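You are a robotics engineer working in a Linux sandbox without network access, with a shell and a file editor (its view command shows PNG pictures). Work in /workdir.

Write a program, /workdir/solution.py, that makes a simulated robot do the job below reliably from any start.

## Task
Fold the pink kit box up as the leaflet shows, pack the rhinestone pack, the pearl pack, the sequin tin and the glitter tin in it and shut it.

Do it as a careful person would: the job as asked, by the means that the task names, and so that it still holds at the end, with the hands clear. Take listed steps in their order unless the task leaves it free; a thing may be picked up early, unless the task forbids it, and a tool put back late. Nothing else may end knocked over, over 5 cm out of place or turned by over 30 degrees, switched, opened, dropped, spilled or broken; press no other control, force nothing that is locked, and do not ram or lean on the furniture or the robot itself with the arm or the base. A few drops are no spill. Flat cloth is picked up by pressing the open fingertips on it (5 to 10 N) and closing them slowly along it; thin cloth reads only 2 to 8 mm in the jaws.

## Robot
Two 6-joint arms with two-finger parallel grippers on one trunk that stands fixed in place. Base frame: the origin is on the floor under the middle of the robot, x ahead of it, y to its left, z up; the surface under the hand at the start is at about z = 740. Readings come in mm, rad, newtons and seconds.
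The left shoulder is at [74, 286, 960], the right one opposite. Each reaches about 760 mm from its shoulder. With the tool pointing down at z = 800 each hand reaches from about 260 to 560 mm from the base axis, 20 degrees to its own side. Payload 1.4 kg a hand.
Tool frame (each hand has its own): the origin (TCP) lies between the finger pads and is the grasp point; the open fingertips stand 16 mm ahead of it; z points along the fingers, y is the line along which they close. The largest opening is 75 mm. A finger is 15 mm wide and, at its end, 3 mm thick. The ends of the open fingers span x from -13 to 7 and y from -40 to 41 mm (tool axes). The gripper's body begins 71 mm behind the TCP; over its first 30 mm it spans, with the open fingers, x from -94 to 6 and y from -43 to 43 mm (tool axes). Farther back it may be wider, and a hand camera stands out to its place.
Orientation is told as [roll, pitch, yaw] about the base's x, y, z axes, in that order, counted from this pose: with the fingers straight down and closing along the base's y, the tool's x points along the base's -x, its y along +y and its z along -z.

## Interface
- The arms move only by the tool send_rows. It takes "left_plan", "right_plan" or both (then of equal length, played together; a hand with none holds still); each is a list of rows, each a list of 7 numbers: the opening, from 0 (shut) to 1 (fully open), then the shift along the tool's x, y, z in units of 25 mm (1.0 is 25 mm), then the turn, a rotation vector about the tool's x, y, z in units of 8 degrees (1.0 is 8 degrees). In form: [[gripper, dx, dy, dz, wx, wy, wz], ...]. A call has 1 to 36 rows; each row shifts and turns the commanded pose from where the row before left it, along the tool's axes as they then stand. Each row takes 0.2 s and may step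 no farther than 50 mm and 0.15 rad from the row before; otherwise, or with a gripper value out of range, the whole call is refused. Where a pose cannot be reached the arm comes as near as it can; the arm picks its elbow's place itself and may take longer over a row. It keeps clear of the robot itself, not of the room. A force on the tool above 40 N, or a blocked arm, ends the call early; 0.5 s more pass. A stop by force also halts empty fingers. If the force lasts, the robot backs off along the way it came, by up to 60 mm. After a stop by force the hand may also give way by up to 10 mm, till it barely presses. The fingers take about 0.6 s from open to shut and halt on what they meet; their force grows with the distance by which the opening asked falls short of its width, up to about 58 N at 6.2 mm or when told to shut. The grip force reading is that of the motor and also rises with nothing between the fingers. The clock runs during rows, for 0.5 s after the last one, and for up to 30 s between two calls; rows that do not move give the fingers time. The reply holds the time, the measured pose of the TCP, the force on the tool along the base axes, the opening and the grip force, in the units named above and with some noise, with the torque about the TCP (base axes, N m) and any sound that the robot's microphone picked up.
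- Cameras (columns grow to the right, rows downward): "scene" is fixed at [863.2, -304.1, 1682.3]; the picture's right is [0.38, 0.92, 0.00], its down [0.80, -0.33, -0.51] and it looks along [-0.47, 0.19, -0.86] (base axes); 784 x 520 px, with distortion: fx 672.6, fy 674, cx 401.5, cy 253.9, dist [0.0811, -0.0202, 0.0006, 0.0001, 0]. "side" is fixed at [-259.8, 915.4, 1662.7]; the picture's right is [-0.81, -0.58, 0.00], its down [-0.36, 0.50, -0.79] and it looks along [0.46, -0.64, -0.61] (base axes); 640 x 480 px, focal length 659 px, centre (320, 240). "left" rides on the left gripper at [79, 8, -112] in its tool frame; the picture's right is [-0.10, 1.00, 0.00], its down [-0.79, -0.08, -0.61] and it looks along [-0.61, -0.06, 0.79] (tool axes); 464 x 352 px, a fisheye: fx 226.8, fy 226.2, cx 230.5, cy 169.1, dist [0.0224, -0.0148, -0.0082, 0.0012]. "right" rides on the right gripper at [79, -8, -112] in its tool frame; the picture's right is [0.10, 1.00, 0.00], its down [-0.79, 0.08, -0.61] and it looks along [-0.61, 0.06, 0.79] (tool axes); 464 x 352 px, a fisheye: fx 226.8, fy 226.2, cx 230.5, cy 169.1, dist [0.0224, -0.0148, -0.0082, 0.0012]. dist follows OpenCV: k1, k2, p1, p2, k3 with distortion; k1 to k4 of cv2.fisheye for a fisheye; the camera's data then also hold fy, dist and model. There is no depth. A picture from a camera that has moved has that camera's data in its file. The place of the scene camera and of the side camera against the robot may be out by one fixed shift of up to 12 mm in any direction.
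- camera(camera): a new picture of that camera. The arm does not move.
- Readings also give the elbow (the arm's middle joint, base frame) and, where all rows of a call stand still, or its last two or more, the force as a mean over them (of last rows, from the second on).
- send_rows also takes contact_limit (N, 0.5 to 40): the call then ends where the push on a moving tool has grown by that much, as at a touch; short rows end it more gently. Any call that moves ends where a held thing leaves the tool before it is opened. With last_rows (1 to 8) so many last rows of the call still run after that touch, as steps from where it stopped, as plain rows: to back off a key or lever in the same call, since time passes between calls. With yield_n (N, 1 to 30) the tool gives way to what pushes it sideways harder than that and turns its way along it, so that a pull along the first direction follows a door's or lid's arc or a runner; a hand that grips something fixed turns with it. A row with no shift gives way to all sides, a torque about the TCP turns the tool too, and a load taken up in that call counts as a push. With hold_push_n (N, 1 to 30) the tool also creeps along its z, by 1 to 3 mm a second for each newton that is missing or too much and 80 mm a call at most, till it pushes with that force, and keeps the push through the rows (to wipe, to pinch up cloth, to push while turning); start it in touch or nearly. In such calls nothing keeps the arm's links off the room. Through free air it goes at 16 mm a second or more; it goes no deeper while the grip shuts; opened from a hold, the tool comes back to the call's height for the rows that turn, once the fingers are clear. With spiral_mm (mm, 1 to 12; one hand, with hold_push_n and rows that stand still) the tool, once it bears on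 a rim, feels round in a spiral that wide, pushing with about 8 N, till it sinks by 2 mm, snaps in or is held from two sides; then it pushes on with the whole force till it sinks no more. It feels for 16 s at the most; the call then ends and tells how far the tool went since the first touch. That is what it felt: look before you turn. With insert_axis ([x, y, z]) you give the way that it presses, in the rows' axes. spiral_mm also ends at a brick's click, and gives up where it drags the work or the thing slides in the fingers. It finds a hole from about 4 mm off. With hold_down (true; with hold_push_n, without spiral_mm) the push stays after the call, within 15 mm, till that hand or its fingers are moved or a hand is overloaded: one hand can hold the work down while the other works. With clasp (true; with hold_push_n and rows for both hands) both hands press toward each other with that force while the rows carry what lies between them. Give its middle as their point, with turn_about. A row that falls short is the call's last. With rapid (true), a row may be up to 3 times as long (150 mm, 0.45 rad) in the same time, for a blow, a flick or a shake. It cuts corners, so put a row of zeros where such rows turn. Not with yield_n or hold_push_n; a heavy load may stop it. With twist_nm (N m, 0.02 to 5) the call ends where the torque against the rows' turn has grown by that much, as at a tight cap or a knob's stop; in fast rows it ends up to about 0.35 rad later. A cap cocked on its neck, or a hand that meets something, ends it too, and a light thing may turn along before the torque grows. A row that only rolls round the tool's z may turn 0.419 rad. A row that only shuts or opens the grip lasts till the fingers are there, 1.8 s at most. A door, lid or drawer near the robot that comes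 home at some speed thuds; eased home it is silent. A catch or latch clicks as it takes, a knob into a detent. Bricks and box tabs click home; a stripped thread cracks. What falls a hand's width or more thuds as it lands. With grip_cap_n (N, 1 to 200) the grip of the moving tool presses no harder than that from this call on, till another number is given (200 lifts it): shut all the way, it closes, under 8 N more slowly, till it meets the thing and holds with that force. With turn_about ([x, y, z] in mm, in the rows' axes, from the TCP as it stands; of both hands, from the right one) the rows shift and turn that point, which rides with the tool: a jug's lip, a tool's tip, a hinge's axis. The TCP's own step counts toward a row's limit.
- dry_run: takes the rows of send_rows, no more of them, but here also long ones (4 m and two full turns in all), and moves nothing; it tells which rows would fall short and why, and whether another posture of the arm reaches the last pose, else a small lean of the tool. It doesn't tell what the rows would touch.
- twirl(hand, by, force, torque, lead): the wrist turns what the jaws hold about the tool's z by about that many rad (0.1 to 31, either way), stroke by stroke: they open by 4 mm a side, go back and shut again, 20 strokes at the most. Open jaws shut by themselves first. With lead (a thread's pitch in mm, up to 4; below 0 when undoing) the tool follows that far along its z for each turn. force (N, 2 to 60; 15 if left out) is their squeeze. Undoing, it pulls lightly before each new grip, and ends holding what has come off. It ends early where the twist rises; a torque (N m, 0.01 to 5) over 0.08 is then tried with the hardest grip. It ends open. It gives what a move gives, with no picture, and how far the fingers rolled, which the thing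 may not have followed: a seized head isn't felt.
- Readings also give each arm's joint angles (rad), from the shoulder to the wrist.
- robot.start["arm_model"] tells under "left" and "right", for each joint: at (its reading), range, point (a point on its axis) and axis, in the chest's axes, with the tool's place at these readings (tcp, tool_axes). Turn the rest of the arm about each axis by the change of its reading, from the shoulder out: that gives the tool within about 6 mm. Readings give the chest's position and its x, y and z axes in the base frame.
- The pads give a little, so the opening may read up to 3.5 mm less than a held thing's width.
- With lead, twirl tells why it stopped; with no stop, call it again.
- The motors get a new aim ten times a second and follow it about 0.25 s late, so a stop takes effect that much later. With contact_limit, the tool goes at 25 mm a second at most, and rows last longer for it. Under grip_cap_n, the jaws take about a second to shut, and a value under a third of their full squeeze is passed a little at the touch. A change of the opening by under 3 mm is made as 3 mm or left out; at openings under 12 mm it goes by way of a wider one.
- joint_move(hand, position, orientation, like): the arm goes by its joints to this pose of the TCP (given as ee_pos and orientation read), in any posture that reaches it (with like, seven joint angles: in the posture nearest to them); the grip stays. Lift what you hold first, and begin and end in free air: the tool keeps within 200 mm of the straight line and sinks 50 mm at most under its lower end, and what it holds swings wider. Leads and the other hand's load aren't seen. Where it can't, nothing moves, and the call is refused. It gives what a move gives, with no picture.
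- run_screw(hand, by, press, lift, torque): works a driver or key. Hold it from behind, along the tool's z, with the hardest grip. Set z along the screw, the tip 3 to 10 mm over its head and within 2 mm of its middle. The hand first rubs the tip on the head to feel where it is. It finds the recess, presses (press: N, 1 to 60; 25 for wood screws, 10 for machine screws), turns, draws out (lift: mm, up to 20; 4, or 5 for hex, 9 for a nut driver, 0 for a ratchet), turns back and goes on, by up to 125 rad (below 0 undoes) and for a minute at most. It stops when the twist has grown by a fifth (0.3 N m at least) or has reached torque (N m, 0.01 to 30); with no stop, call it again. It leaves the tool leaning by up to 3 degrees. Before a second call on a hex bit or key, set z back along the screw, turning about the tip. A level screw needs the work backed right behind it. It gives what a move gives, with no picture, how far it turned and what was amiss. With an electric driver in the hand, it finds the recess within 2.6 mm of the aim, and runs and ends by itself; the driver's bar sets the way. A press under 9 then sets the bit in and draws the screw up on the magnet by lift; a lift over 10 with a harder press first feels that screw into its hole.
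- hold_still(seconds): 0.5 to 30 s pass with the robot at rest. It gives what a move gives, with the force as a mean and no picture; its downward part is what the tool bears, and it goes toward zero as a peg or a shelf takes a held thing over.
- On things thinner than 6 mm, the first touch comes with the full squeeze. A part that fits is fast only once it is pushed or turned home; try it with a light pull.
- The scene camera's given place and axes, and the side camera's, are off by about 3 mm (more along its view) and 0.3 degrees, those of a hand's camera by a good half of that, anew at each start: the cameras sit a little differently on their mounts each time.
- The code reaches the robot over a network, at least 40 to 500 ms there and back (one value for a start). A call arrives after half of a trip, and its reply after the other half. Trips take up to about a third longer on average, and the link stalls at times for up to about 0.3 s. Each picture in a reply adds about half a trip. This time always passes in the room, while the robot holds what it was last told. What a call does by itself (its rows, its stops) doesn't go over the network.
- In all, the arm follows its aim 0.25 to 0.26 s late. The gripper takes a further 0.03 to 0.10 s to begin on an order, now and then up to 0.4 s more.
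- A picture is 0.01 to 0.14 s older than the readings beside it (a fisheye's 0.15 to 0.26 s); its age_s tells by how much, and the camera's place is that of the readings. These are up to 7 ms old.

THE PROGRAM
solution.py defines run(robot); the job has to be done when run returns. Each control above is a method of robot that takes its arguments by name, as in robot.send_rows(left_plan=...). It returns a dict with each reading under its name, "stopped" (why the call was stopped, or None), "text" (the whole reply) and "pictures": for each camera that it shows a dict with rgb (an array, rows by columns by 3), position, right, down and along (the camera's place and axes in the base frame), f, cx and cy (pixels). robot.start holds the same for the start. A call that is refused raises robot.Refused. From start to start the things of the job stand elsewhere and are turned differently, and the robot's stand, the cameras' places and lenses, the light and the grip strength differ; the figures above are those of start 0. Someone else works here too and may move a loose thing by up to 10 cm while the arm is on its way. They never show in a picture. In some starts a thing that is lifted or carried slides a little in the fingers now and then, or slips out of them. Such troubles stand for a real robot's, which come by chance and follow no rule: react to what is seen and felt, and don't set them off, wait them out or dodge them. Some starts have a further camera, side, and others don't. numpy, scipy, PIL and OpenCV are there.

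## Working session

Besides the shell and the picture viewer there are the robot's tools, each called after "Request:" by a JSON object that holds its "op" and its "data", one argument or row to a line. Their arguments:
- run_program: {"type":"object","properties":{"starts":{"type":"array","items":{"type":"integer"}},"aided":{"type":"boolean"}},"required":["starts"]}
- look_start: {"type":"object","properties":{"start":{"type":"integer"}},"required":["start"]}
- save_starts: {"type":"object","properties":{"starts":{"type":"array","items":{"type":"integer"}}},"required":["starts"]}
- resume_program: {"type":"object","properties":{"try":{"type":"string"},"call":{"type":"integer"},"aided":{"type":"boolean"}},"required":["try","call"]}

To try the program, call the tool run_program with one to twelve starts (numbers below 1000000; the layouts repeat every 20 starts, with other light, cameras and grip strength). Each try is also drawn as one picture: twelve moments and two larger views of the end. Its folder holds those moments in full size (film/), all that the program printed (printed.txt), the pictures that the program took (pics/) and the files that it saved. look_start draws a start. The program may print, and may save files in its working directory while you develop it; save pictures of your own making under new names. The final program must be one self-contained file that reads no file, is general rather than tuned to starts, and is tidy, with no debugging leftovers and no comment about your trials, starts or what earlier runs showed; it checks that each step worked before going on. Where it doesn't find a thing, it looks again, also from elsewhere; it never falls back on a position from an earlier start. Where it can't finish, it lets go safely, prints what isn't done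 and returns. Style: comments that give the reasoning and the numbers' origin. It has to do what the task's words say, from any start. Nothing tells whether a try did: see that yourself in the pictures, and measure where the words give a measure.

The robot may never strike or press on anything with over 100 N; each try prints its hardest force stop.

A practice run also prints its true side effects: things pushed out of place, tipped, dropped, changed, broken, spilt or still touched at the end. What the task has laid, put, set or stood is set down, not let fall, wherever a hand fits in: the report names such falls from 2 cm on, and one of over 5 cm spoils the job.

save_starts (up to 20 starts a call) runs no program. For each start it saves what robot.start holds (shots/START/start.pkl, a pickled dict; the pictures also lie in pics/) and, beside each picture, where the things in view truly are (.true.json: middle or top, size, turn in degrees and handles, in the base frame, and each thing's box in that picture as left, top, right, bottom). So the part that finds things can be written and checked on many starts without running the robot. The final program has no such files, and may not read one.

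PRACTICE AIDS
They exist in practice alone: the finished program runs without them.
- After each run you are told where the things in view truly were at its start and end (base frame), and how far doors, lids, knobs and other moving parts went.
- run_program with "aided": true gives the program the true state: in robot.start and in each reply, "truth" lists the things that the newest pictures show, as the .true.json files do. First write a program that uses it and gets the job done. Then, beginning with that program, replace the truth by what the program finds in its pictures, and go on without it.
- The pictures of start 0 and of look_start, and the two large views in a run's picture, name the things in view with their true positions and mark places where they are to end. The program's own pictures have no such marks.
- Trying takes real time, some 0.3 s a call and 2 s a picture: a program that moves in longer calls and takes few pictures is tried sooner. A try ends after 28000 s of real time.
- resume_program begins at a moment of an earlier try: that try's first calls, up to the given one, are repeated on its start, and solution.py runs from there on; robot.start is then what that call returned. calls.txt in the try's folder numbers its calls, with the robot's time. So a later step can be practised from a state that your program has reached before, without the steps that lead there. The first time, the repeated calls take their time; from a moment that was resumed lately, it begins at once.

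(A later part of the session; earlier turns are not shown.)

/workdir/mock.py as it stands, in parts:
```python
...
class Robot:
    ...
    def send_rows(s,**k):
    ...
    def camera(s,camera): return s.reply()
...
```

```bash
cd /workdir && cat dev3.py dev4.py; for f in mk.sh e4.py e11.py e14.py e15.py e16.py e18.py e19.py mock.py lv.py tr.py; do echo "## $f"; cat $f; done
```

```text
class Flap:
    """Panels that are folded up together about one crease; those in `bent` share the angle."""
    def __init__(s,chain,bent,ys): s.chain,s.bent,s.ys,s.name=chain,bent,ys,next(iter(chain))
    def angle(s,box): return sum(box.angles[n] for n in s.bent)
    def at(s,box,t):
        second=min(t/2,7+t/18) if len(s.bent)>1 else 0
        return box.folded(dict(zip(s.bent,(t-second,second))))
    def face(s,box,t):
        ang=s.at(box,t).angles;p=np.zeros(2);h=0;pts=[]
        for n,l in s.chain.items():
            h+=math.radians(ang[n]);e=np.array([math.cos(h),math.sin(h)]);up=np.array([-e[1],e[0]])
            pts.append(p-1.5*up+np.outer(np.linspace(0,l,math.ceil(l)+1),e));p=p+l*e
        return np.vstack(pts+[p+1.5*up])
FLAPS={'right side':Flap({'right side':53},['right side'],[0,-28,28,-55,55]),'left side':Flap({'left side':53},['left side'],[0,-28,28,-55,55]),
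 'inner wall':Flap({'wall top':7,'inner wall':50.5},['wall top','inner wall'],[0,-15,15]),
 'front wall':Flap({'front wall':53,'wall top':7,'inner wall':50.5},['front wall'],[0,-15,15]),
 'right lid wing':Flap({'right lid wing':45.5},['right lid wing'],[10,-5,25]),'left lid wing':Flap({'left lid wing':45.5},['left lid wing'],[-10,5,-25]),
 'lid flap':Flap({'lid flap':46.3},['lid flap'],[0,-15,15])}
def in_jaws(face,tilt,d):
    """Points as (across the jaws, up the pads) from the inner fingertip, which stands d inside the crease."""
    t=math.radians(tilt);return (face-[-d,1.5+3*max(0,math.sin(t))])@spin(2,t)[:2,:2]
def opening(face,tilt,d):
    p=in_jaws(face,tilt,d);p=p[p[:,1]>-.5];return p[:,0].max() if len(p) else -99
def lead(a,q,push):
    return np.linalg.norm((a.nominal(q+a.give(q,push))-a.nominal(q))[...,:3,3],axis=-1)
def plan_fold(D,f,tops,arms=None):
    F=D.box.crease(f.name);best=None;th=f.angle(D.box);d=min(14 if th<3.5 else 20 if th<20 else 58,71-f.face(D.box,th)[:,0].max())
    y,flip,psi,top=grid(f.ys,[1,-1],[0,-12,12,-24,24],tops)
    G=np.stack([pinch_pose(F,y,flip,psi,t+0*top,w,x,z) for t,w,x,z in((-2,75,-d,1.5),(top,55,-d,4),(top,75,-d,4),(0,75,-min(d,25),65))],1)
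    for a in arms or(D.L,D.R):
        a.touch=TIP;q=a.ik(G)[0][:,:3];soft=np.maximum(0,lead(a,q[:,1],-(22 if th<25 else 18)*Z)-103);qc=q+a.give(q,-18*Z);sp=np.minimum(qc-a.limits[:,0],a.limits[:,1]-qc).min((1,2))
        cost=abs(psi)*.2+abs(y-f.ys[0])*.02+(max(tops)-top)*.7+np.maximum(0,.06-sp)*300+soft*1.5+np.maximum(0,lead(a,q[:,0],-22*Z)-70)*.2
        i,q,sc=rate(D,a,G,cost,75,[D.box],but=[*f.chain,PANELS[f.name][0]]+(['base'] if 'wall top' in f.chain else[]),push=22)
        if len(i) and(best is None or sc[0]<best[0]): best=sc[0],a,y[i[0]],flip[i[0]],psi[i[0]],top[i[0]]
    if best is None: raise Failed('no pinch '+f.name)
    print('  choose',best[1].hand[0],*best[2:],end=' ');return best[1:]
def fold_once(D,f,peak,hold=7,N=22):
    box=D.box;F=box.crease(f.name);th0=th=max(0,f.angle(box));B0=box.T;out=[];first=th<3.5
    a,y,flip,psi,top=plan_fold(D,f,[17] if first else [36,30,24] if th<40 else [32,26,20])
    if getattr(D,'busy',None)!=a.hand: D.park(D.other(a));D.busy=a.hand
    P=lambda t,w,d,up=0:pinch_pose(F,y,flip,psi,t,w,-d,1.5+3*max(0,math.sin(math.radians(t)))+up)
    inner=lambda w:app(inv(P(0,75,0)),app(F,[0,y,0]))*[1,w/75,1];g=lambda:D.r[a.hand+'_grasp_force']
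    def press(G): return -Z*min(N,N*103/lead(a,a.ik(G)[0],-N*Z))
    face=f.face(box,th);k=face[:,0].argmax();d=min(14 if th<20 else 20 if th<40 else 58,68-face[k,0]);t=-2.3 if face[k,1]<6 else 0
    w0=min(75,d+face[k,0]+9);above=P(t,w0,d,max(25,face[:,1].max()+10))
    if gap(a.goal,above)[0]>170 or gap(a.goal,above)[1]>.6: D.travel(a,above,w0)
    fresh(D,a)
    a.to(shift(Z*max(0,a.goal[2,3]-above[2,3]))@above,30);D.go(a,above,15,grip=w0);settle(D,a)
    a.touch=inner(10 if t<0 else w0)
    a.to(above,15,grip=w0).to(P(t,w0,d,7),12).to(P(t,w0,d),3,-3*Z).to(push=press(P(t,w0,d)))
    w=min(72,d+face[k,0]);s0=max(0,in_jaws(face[k],t,d)[1]);ok=True
    if th<40:
        for _ in range(6):
            w-=3.05;a.touch=inner(w*.7);a.to(P(t,w+1,d-1),3,grip=w,rows=2).to(rows=1);D.play();out.append(f'{g():.0f}')
            if g()>=9.5: break
        c=d+face[k,0]-w;out.append(f'c {c:.1f} |');weak=0
        for t in np.linspace(t,top,math.ceil((top-t)/5)+1)[1:]:
            while in_jaws(f.face(box,th)[k],t,d)[1]<s0 and th<110: th+=.5
            need=in_jaws(f.face(box,th)[k],t,d)[0]-c
            if not first and(need<w-2.5 and g()<12 or g()<6.5): w=min(need,w-3.05);out.append('v')
            a.touch=inner(w);G=P(t,w+1,d-1);a.to(G,30,press(G),grip=w,rows=2).to(rows=3 if t>12 else 1)
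            D.play();out.append(f'{g():.0f}');weak=weak+1 if g()<2 else 0
            if getattr(a,'lost',0) or first and g()<6.3 or weak==2: ok=False;break
    else:
        th1,t1=th,t;peak=min(peak,110+1.25*d)
        for th in np.linspace(th1,max(peak,th1),math.ceil(max(peak-th1,1)/6)+1)[1:]:
            face=f.face(box,th);tt=t1+(top-t1)*min(1,(th-th1)/max(105-th1,25));p=in_jaws(face[int(len(face)*.62)],0,d)
            if th>110: tt=min(tt,math.degrees(math.atan2(p[1],p[0])))
            if in_jaws(face,tt,d)[:,0].min()<2: break
            t=tt;w=opening(face,t,d);a.touch=inner(w*np.interp(th,[120,170],[1,0]));G=P(t,w,d);a.to(G,20,press(G),grip=w)
    D.play()
    if not getattr(a,'lost',0) and(th0>12 or g()>2): D.wait(hold)
    if VERB: D.pic(a.hand);out.append(f"is {D.truth.get(f.name,{}).get('now')}")
    out.append(f'aim {th:.0f} d {d:.0f} w {w:.0f} N {-a.push[2]:.0f}')
    rest=max(th0,.65*(th-11));face=f.face(box,rest);back=min(d,66-face[:,0].max())
    if th>140: a.to(P(25,w,d),10)
    a.touch=inner(75);a.to(P(min(max(t,25*(th>140)),30),w,d),10,-10*Z).to(P(min(max(t,25*(th>140)),30),75,d),10,grip=75,rows=2).to(P(min(t,15),75,d,8),12,0*Z).to(P(0,75,back,max(45,face[:,1].max()+15)),15);D.play();D.pic(a.hand,'above');D.go(a,shift(-F[:3,0]*(130-back)+20*Z)@a.goal);D.look(a.hand,f.name,rest)
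    print(' '.join(out),f'-> {f.angle(D.box):.1f} drift {((D.box.T-B0)[:3,3]@F[:3,0]):.0f}')
VERB=True
def fold(D,name,want,peak,tries=7,**k):
    f=FLAPS[name];print(name)
    for _ in range(tries):
        th=f.angle(D.box)
        if th>=want: return
        fold_once(D,f,peak,**k)

FINGERS=np.array([[x,s*(3+.25*(16-z)),z] for z,lo in((16,-10),(10,-13),(4,-16),(-3,-20),(-9,-25),(-15,-30),(-21,-36)) for x in(5,lo) for s in(1,-1)])
def hold(D,o,HG,N=16):
    D.travel(o,HG[0],0);o.touch=TIP
    if getattr(o,'lost',0): resync(D,o);o.lost=False
    o.to(shift(8*Z)@HG[1],15).to(HG[1],4,-3*Z).to(push=-N*Z);D.play()
def unhold(D,o): o.to(push=0*Z).to(shift(70*Z)@o.goal,15);D.play()
def ear_poses(box,name,R,angles,r=38):
    C=box.crease(name);h=C[:3,1]*np.sign(C[2,1]);p=(FINGERS-TIP)@np.swapaxes(R,1,2);low=p@h<25;G=[]
    for t in np.radians(angles):
        e=C[:3,0]*math.cos(t)+C[:3,2]*math.sin(t);n=C[:3,2]*math.cos(t)-C[:3,0]*math.sin(t)
        tip=C[:3,3]+e*(r-((p@e)*low).sum(1)/low.sum(1))[:,None]-n*(1.5+np.where(low,p@n,-99).max(1))[:,None]
        G.append(pose(R,tip-R@TIP))
    return np.stack(G,1)
def fold_ear(D,name,peak=138):
    box=D.box;th0=box.angles[name];sv=-1 if 'front' in name else 1;opts=[];angles=np.r_[np.linspace(th0-16,peak,12)]
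    pts=[(0,-sv*v) for v in(175,115,60)]+[(u,sv*-175) for u in(-55,55)]+[(u,-175) for u in(-55,55)];pc=[0,0,3,1,1,4,4]
    for a in(D.L,D.R):
        az=heading(box.crease(name)[:3,3]-a.foot);xh,tw,by=grid(np.arange(-105,106,15),np.arange(-90,91,30),[0,10,20,30,40]);m=(by>0)|(tw==0);xh,tw,by=xh[m],tw[m],by[m]
        G=ear_poses(box,name,lean(az+180+xh,az+tw,by),angles);G=np.concatenate([shift(45*Z)@G[:,:1],G],1)
        i,q,sc=rate(D,a,G,by*.25+abs(xh)*.01,0,[box,box.folded({PANELS[name][0]:93})],but=[name]);q=q[:,[0,1,4,7,10,12]]
        if len(i): opts.append((a,(G[i],q,sc,np.c_[xh,tw,by][i],0),holders(D,D.other(a),pts,pc,[box,box.folded({name:90})])))
    a,G,HG,_=pair(D,opts);o=D.other(a);B0=box.T
    if getattr(o,'held',None) is None or gap(o.held,HG[1])[0]>3:
        for b in(a,o):
            if getattr(b,'held',None) is not None: unhold(D,b);b.held=None
        D.park(a);hold(D,o,HG);o.held=HG[1]
    D.travel(a,G[0],0);a.touch=TIP;fresh(D,a)
    for g in G[1:]: a.to(g,12)
    D.play();D.wait(8);D.peek(a.hand);top=dict(D.box.angles)
    expect={name:.65*(peak-11)}
    for g in G[-2:5:-1]: a.to(g,12)
    D.go(a,shift(50*Z)@a.goal,15);D.peek(a.hand);side=PANELS[name][0]
    print(name,f'peak {top[name]:.0f} side {top[side]:.0f} -> {D.box.angles[name]:.1f} side {D.box.angles[side]:.0f} drift',(D.box.T-B0)[:2,3])
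def about(box,point,axis,deg):
    T=box.T@shift(point);return T@pose(rot(axis,deg),np.zeros(3))@inv(T)
def hinged(F,deg): return F@pose(spin(1,-math.radians(deg)),np.zeros(3))@inv(F)
def side_grips(D,a,box,up,names=('left side','right side'),vs=(45,30,0)):
    out=[]
    for name in names:
        F=box.crease(name);v,flip,psi=grid(vs,[1,-1],[0,-10,10,-20,20,-30,30]);y=v*np.sign(F[:3,1]@box.T[:3,1])
        G=pinch_pose(F,y,flip,psi,0*y,0,0*y,18+0*y);O=hinged(F,-15)@G;G=np.stack([O@shift(-50*Z),O,up@O,G],1)
        i,q,sc=rate(D,a,G,abs(psi)*.1+abs(v-vs[0])*.1,30,[box],but=[name,'base'])
        out+=[(G[k],q[j],sc[j],(name[0],v[k],flip[k],psi[k])) for j,k in enumerate(i)]
    out.sort(key=lambda x:x[2]);return [np.array([o[k] for o in out]) for k in range(4)]
SWEEP=[(135,70,-50,0),(135,26,-50,0),(95,26,-50,0),(55,32,-50,0),(22,42,-45,0),(2,52,-38,40),(-10,63,-33,46),(-30,59,-30,40),(-32,40,-15,35),(-24,24,-4,26),(-12,16,0,13)]
def fresh(D,a):
    if getattr(a,'lost',0): resync(D,a);a.lost=False
def roll_front(D):
    box=D.box;F=box.crease('front wall');a,o=D.R,D.L;up=about(box,[0,349,-1.5],X,-7)
    flip,psi=grid([1,-1],[0,-10,10,-20,20]);G=np.stack([pinch_pose(F,0*psi,flip,psi,t+0*psi,w,x+0*psi,z+0*psi) for x,z,t,w in SWEEP],1)
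    i,q,sc=rate(D,a,G,abs(psi)*.4,30,[box],but=['front wall','wall top','inner wall','left front ear','right front ear'])
    _,G,HG,(flip,psi)=pair(D,[(a,(G[i],q,sc,np.c_[flip,psi][i],45),side_grips(D,o,box,up))])
    def st(tag,c='right'):
        D.tell(tag,c);F=D.box.crease('front wall');print('     err',(app(inv(F)@a.pose,TIP)-app(inv(F)@a.goal,TIP))[::2],'w',a.width,'g',D.r['right_grasp_force'])
    D.park(a);D.travel(o,HG[0],30);o.touch=TIP;fresh(D,o)
    o.to(HG[1],12).to(grip=0,rows=4);D.play()
    D.go(o,HG[2],8);D.travel(a,G[0],0);a.touch=TIP;fresh(D,a)
    D.go(a,G[1],12);D.go(a,G[2],8)
    o.to(HG[1],6).to(push=-12*Z);a.to(G[3],7);D.play();st('down')
    for k,(x,z,t,w) in enumerate(SWEEP[4:]):
        F=D.box.crease('front wall');D.go(a,pinch_pose(F,0,flip,psi,t,w,x,z),8,push=-1.5*F[:3,0]*(k<4)-1.5*Z*(k>2),grip=w)
        if k==0: D.go(o,HG[3],5)
        st((x,z))
        if k==1: D.mark('b')
    D.go(a,pinch_pose(F,0,flip,psi,0,0,-3.5,16),3,push=0*Z,grip=0,rows=3);D.wait(2);st('squeezed')
    D.go(a,grip=35,rows=3);D.go(a,shift(70*Z)@a.goal,15);st('free')
    o.to(push=0*Z).to(grip=30,rows=3).to(HG[3]@shift(-50*Z),15);D.play();st('end','scene')
ROLL=[(55,105,-25,65,0,0),(48,80,-25,65,0,0),(-8,80,-22,65,1,0),(-25,72,-15,65,2,2),(-34,56,-10,65,2,4),(-32,42,-5,55,1,6),(-29,30,0,36,0,7),(-26,12,0,30,0,7),(-16,6,0,19,0,4)]
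def roll_over(D):
    box=D.box;F=box.crease('front wall');a,o=D.R,D.L
    flip,psi=grid([1,-1],[0,-10,10,-20,20]);G=np.stack([pinch_pose(F,0*psi,flip,psi,t+0*psi,w,x+0*psi,z+0*psi) for x,z,t,w,_,_ in ROLL],1)
    i,q,sc=rate(D,a,G,abs(psi)*.4,30,[box],but=['front wall','wall top','inner wall','left front ear','right front ear','base'])
    _,G,HG,(flip,psi)=pair(D,[(a,(G[i],q,sc,np.c_[flip,psi][i],45),side_grips(D,o,box,np.eye(4),['left side']))])
    def err(): return (app(inv(F)@a.pose,TIP)-app(inv(F)@a.goal,TIP))[::2]
    def st(tag,c='right'): D.tell(tag,c);print('     err',err(),'w',a.width,'g',D.r['right_grasp_force'],'push',-a.push[2])
    D.park(a);D.travel(o,HG[0],30);o.touch=TIP;o.to(HG[1],12).to(grip=0,rows=4).to(HG[3],5).to(push=-12*Z);D.play()
    D.travel(a,shift(20*Z)@G[0],65);D.peek('right');F=D.box.crease('front wall');more=0
    for x,z,t,w,fx,fz in ROLL:
        D.go(a,pinch_pose(F,0,flip,psi,t,w,x,z),6,push=-fx*F[:3,0]-(fz+more)*Z,grip=w)
        while err()[1]>6 and fz+more<20: more+=3;D.go(a,push=-fx*F[:3,0]-(fz+more)*Z,rows=2)
        if x<-10: st((x,z))
    D.go(a,pinch_pose(F,0,flip,psi,0,0,-3.5,6),3,push=-3*Z,grip=0,rows=3);D.wait(2);st('squeezed');D.mark('a')
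    D.go(a,push=0*Z,grip=35,rows=3);D.go(a,shift(80*Z)@a.goal,15);st('free')
    o.to(push=0*Z).to(grip=30,rows=3).to(HG[3]@shift(-50*Z),15);D.play();st('end','scene');D.mark('b')

def settle(D,a):
    e=a.q_goal-a.q;before=app(inv(a.goal)@a.pose,TIP)-TIP
    a.trim=a.trim+np.where((e*a.way>0)&(abs(a.way)==1),e*.7,0);a.way=np.where(abs(e)>.002,np.sign(e),a.way);D.go(a,rows=2);print('settle',before,app(inv(a.goal)@a.pose,TIP)-TIP,end=' ')
def drag(D,a,to):
    M=to@inv(D.box.T);G,q,sc,info=side_grips(D,a,D.box,M,vs=(0,20));G=G[0];D.park(D.other(a));D.busy=a.hand
    D.travel(a,G[0],30);a.touch=TIP;fresh(D,a);a.to(G[1],12).to(G[3],8).to(grip=0,rows=4).to(shift(2*Z)@G[3]).to(shift(2*Z)@M@G[3],8).to(M@G[3]).to(grip=25,rows=3).to(M@G[3]@shift(-55*Z),15);D.play();D.tell('dragged',a.hand)

def lid_up(D):
    box=D.box;a,o=D.L,D.R;F=box.crease('front wall');up=about(box,[0,-88,-1.5],X,13)
    flip,psi,t=grid([1,-1],[0,-10,10,-20,20,-30,30],[0]);G=pinch_pose(F,0,flip,psi,t,0,-3.5+0*t,30+0*t);P=pinch_pose(F,0,flip,psi,t-35,10,-5+0*t,55+0*t)
    H=np.stack([G@shift(-45*Z),G,up@G,shift(18*Z)@P,P],1)
    j,hq,hsc=rate(D,o,H,abs(psi)*.2,20,[box],but=['front wall','wall top','inner wall','left front ear','right front ear','base']);H=H[j[0]]
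    D.park(a);D.travel(o,H[0],30);o.touch=TIP;fresh(D,o);o.to(H[1],12).to(grip=0,rows=4).to(H[2],4);D.play();D.tell('tilted');return H
def lid_way(phi,r=120):
    p=math.radians(phi)
    if phi<=90: return (r+53)*math.cos(p)+5*math.sin(p),(r+53)*math.sin(p)-5*math.cos(p)
    return r*math.cos(p)+4*math.sin(p),53+r*math.sin(p)-1.5*math.cos(p)
def lid_over(D,H):
    box=D.box;a,o=D.L,D.R;K=box.crease('back wall')
    way=[(255,130,-52),(250,22,-52),(195,22,-52),(180,40,-52)]+[(*lid_way(p),np.interp(p,[45,80],[-52,-42])) for p in range(22,143,6)]+[(*lid_way(p),np.interp(p,[140,165],[-42,-25])) for p in(150,156,161,165,170,175,180)]
    flip,psi=grid([1,-1],[0,-10,10,-20,20]);G=np.stack([pinch_pose(K,0*psi,flip,psi,t+0*psi,0,x+0*psi,z+0*psi) for x,z,t in way],1)
    i,q,sc=rate(D,a,G,abs(psi)*.2,0,[box],but=list(PANELS));G=G[i[0]];print('choose sweep',flip[i[0]],psi[i[0]],D.mutual(a,q[0][:-7],0,o.ik(H[4])[0],30).min())
    D.travel(a,G[0],0,floor=900);fresh(D,a)
    a.to(G[1],15).to(G[2],10);D.play();o.to(H[1],4).to(grip=24,rows=3).to(H[0],15).to(H[3],15,grip=10).to(H[4],4,-3*Z).to(push=-15*Z);D.play();a.to(G[3],5);D.play();D.tell('down')
    for g in G[4:16]: a.to(g,12)
    D.play()
    for g in G[16:-7]: a.to(g,12)
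    D.play();D.tell('held','right');o.to(push=0*Z).to(shift([0,-15,10])@H[4],8).to(shift([0,-70,30])@H[4],20);D.play();D.tell('130','right');D.mark('b')
    for g in G[-7:]:
        D.go(a,g,8);D.tell('','right');e=app(inv(K)@a.pose,TIP)[::2]-app(inv(K)@a.goal,TIP)[::2];print('    err',e)
        if e[1]>12: break
    for N in(5,12): D.go(a,push=-N*Z);D.wait(2);D.tell(f'{N} N','right')
    D.mark('c');a.to(push=0*Z).to(shift(25*Z)@a.goal,5);D.play();D.wait(3);D.tell('free','right')
## mk.sh
#!/bin/bash
# usage: mk.sh exp.py [checkpoint.pkl]
cat head.py geo.py arm.py camc.py box.py see.py flat.py dev.py dev2.py dev3.py dev4.py > lib.py; cat lib.py $1 > solution.py
[ -n "$2" ] && echo "CK='$(base64 -w0 $2)'" >> solution.py
python3 -m py_compile solution.py
## e4.py
def run(robot):
    D=Rig(robot);L,R=D.L,D.R
    try:
        D.B=truth_box(robot.start['truth']);D.B0=D.B.copy();cal_all(D);D.park(L,0);D.mark('cal')
        xh,tw,by=grid([90,-90],np.arange(-60,61,15),np.arange(0,41,5));Rl=lean(xh,tw,by)
        P=[[-146,30,40],[-146,30,-3],[-126,30,-3],[-85,30,35]]
        G=np.stack([D.B@tip_at(Rl,p) for p in P],1);i,q=D.choose(L,G,np.abs(by*np.cos(np.radians(tw))-25)*.5+np.abs(by*np.sin(np.radians(tw)))*.5,0);print(xh[i],tw[i],by[i]);Rl=Rl[i]
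        hold(D,R,[[10,-40],[20,-60],[20,-110]],q,0)
        D.travel(L,G[i,0],0);D.go(L,D.B@tip_at(Rl,[-146,30,12]),10);D.where(L)
        for z in(4,0,-4): D.go(L,D.B@tip_at(Rl,[-146,30,z]),4);D.where(L)
        D.pic('left');D.mark('down')
        for u in(-138,-132,-126): D.go(L,D.B@tip_at(Rl,[u,30,-3]),3);D.where(L)
        D.tell('pushed','left')
        for p in([-126,30,5],[-122,30,14],[-112,30,24],[-100,30,32],[-85,30,35]):
            D.go(L,D.B@tip_at(Rl,p),3);D.where(L);D.tell('lift','left')
        D.go(L,D.B@tip_at(Rl,[-140,30,50]),5);D.tell('free','left');D.tell('free')
    finally: D.save()
## e11.py
def run(robot):
    D=resume(robot)
    try:
        D.tell('start')
        fold(D,'left side',80,138,8);fold(D,'right side',80,138,8);D.mark('a')
        fold(D,'inner wall',95,178,8);D.park(D.L);D.tell('end');D.mark('b')
    except Failed as e: print('NOTE',e)
    finally: D.save()
## e14.py
def run(robot):
    D=resume(robot);D.L.lost=D.R.lost=True
    try:
        for n in('left back ear','right back ear','left front ear','right front ear'): fold_ear(D,n,162)
        for b in(D.L,D.R):
            if getattr(b,'held',None) is not None: unhold(D,b);b.held=None
        D.mark('a');roll_front(D);D.mark('c')
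    except Failed as e: print('NOTE',e)
    finally: D.save()
## e15.py
def run(robot):
    D=resume(robot)
    try:
        D.go(D.R,shift([0,-50,20])@D.R.goal,15);D.tell('start');roll_over(D)
    except Failed as e: print('NOTE',e)
    finally: D.save()
## e16.py
def run(robot):
    D=resume(robot);a,o=D.R,D.L;flip,psi=-1,0;F=D.box.crease('front wall');P=lambda t,w,x,z:pinch_pose(F,0,flip,psi,t,w,x,z)
    def st(tag,c='right'): D.tell(tag,c);print('     tip',app(inv(F)@a.pose,TIP)[::2],'w',a.width,'g',D.r['right_grasp_force'],'F',a.force)
    try:
        for cap,N in((10,15),(16,22),(24,26)):
            D.go(a,push=0*Z,grip=14,rows=3);D.go(a,P(0,0,-3.5,36),6);st('up')
            D.go(a,grip=0,rows=6,grip_cap_n=cap);st('squeezed')
            D.go(a,P(0,0,-3.5,22),3,push=-N*Z);D.wait(1);st('pushed')
            if D.box.angles['wall top']>84: break
        D.mark('a')
        D.go(a,push=0*Z,grip=35,rows=3,grip_cap_n=200);st('free');D.go(a,shift(80*Z)@a.goal,15)
        o.to(push=0*Z).to(grip=30,rows=3).to(shift(60*Z)@o.goal,15);D.play();st('end','scene');D.mark('b')
    except Failed as e: print('NOTE',e)
    finally: D.save()
## e18.py
def run(robot):
    D=resume(robot);D.L.lost=D.R.lost=True
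    try:
        D.peek('left');drag(D,D.R,pose(np.eye(3),[395,70,750.5]));D.peek('scene');D.box=D.box.folded({'lid flap':94})
        fold(D,'left lid wing',76,138,7);fold(D,'right lid wing',76,138,7);D.tell('wings');D.mark('a')
        lid_over(D,lid_up(D))
    except Failed as e: print('NOTE',e)
    finally: D.mark('end');D.save()
## e19.py
def run(robot):
    D=resume(robot)
    try:
        fold(D,'left lid wing',85,152,2);fold(D,'lid flap',101,178,2);D.mark('a')
        lid_over(D,lid_up(D))
    except Failed as e: print('NOTE',e)
    finally: D.mark('end');D.save()
## mock.py
"""Kinematic dry run of solution.py: catches crashes and reach failures before a real run."""
import sys,runpy,numpy as np,os,io,contextlib
from tr import *
n=int(sys.argv[1]) if len(sys.argv)>1 else 10
ns=runpy.run_path('solution.py');G=ns['run'].__globals__
def find(k):
    f=sys._getframe(2)
    while f:
        if k in f.f_locals and not f.f_code.co_filename.endswith('mock.py'): return f.f_locals
        f=f.f_back
def tell(D,tag,c='scene'):
    D.truth={}
    if not hasattr(D,'box'): D.box=G['Box'](D.B)
    l=find('rest')
    if l and 'f' in l: D.box=l['f'].at(D.box,l['rest'])
    l=find('expect')
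    if l: D.box=D.box.folded(l['expect'])
    print(tag)
G['Rig'].look=lambda D,*a:tell(D,'');G['Rig'].pic=lambda D,*a:setattr(D,'truth',{});G['Rig'].tell=tell;G['Rig'].peek=lambda D,c,tag='':tell(D,'')
class Robot:
    class Refused(Exception): pass
    def __init__(s): s.start=start(n);s.T=truth(n);s.start['truth']=list(s.T.values());s.last=dict(s.start);s.rows=0
    def reply(s,**k):
        r=dict(s.last);r.update(stopped=None,text='clock',truth=list(s.T.values()));r.update(k);return r
    def send_rows(s,**k):
        D=sys._getframe(1).f_locals['s']
        for h in('left','right'):
            a=D.arms[h]
            if h+'_plan' in k:
                s.last[h+'_joint angles']=list(np.insert(a.q_sent-a.backlash*a.way,2,0));s.last[h+'_width']=75*k[h+'_plan'][-1][0];s.last[h+'_grasp_force']=10
                assert 1<=len(k[h+'_plan'])<=36 and all(0<=r[0]<=1 for r in k[h+'_plan'])
                if G['gap'](a.command,a.nominal(a.q_command))[0]>1: print('NOTE clipped',G['gap'](a.command,a.nominal(a.q_command)))
            else: s.last[h+'_joint angles']=list(np.insert(a.motors,2,0))
        return s.reply()
    def camera(s,camera): return s.reply()
    def hold_still(s,seconds): return s.reply()
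    def joint_move(s,**k): return s.reply()
os.makedirs('/tmp/mock',exist_ok=True);r=Robot();os.chdir('/tmp/mock');out=io.StringIO()
try:
    with contextlib.redirect_stdout(out): ns['run'](r)
    print('mock ok');print('\n'.join(l[:int(os.environ.get('W',60))] for l in out.getvalue().split('\n') if 'choose' in l or 'NOTE' in l or '->' in l))
except Exception as e:
    import traceback;print('\n'.join(out.getvalue().split('\n')[-5:]));print(''.join(traceback.format_exc().split('\n',3)[3:])[-900:])
## lv.py
import sys,glob,pickle,cv2,numpy as np
# usage: lv.py run [idx,idx] [scale] [cols] : pictures from a run's log
L=[e for e in pickle.load(open(glob.glob(f'runs/{sys.argv[1]}*')[0]+'/log.pkl','rb')) if e[0]=='pic']
if len(sys.argv)<3: print([(i,e[1],e[2]) for i,e in enumerate(L)]);sys.exit()
s=float(sys.argv[3]) if len(sys.argv)>3 else 1
ims=[]
for i in sys.argv[2].split(','):
    im=L[int(i)][3]['rgb'][...,::-1]
    if im.shape[1]>700: im=im[50:402,230:694]
    elif im.shape[1]>500: im=im[60:412,90:554]
    ims.append(cv2.resize(im,None,fx=s,fy=s,interpolation=cv2.INTER_CUBIC if s>=1 else cv2.INTER_AREA))
c=min(int(sys.argv[4]) if len(sys.argv)>4 else 2,len(ims))
while len(ims)%c: ims.append(ims[0]*0)
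cv2.imwrite('v/a.png',np.vstack([np.hstack(ims[i:i+c]) for i in range(0,len(ims),c)]))
## tr.py
import json,glob,pickle
def truth(i):
    T={}
    for f in sorted(glob.glob(f'shots/{i}/pics/*.true.json')):
        for t in json.load(open(f))['things']: T.setdefault(t['name'],t)
    return T
def start(i): return pickle.load(open(f'shots/{i}/start.pkl','rb'))
```

```bash
cd /workdir && cat > solution.py <<'E'
import time,os
def run(robot):
    t0=time.time()
    for i in range(3):
        r=[[1,0,0,.05*(-1)**i,0,0,0]]*36
        robot.send_rows(left_plan=r,right_plan=r)
    t1=time.time()
    robot.camera(camera='left')
    print('T',round(t0%10000,1),round(t1%10000,1),round(time.time()%10000,1),os.cpu_count())
E
```

```text
(no output)
```

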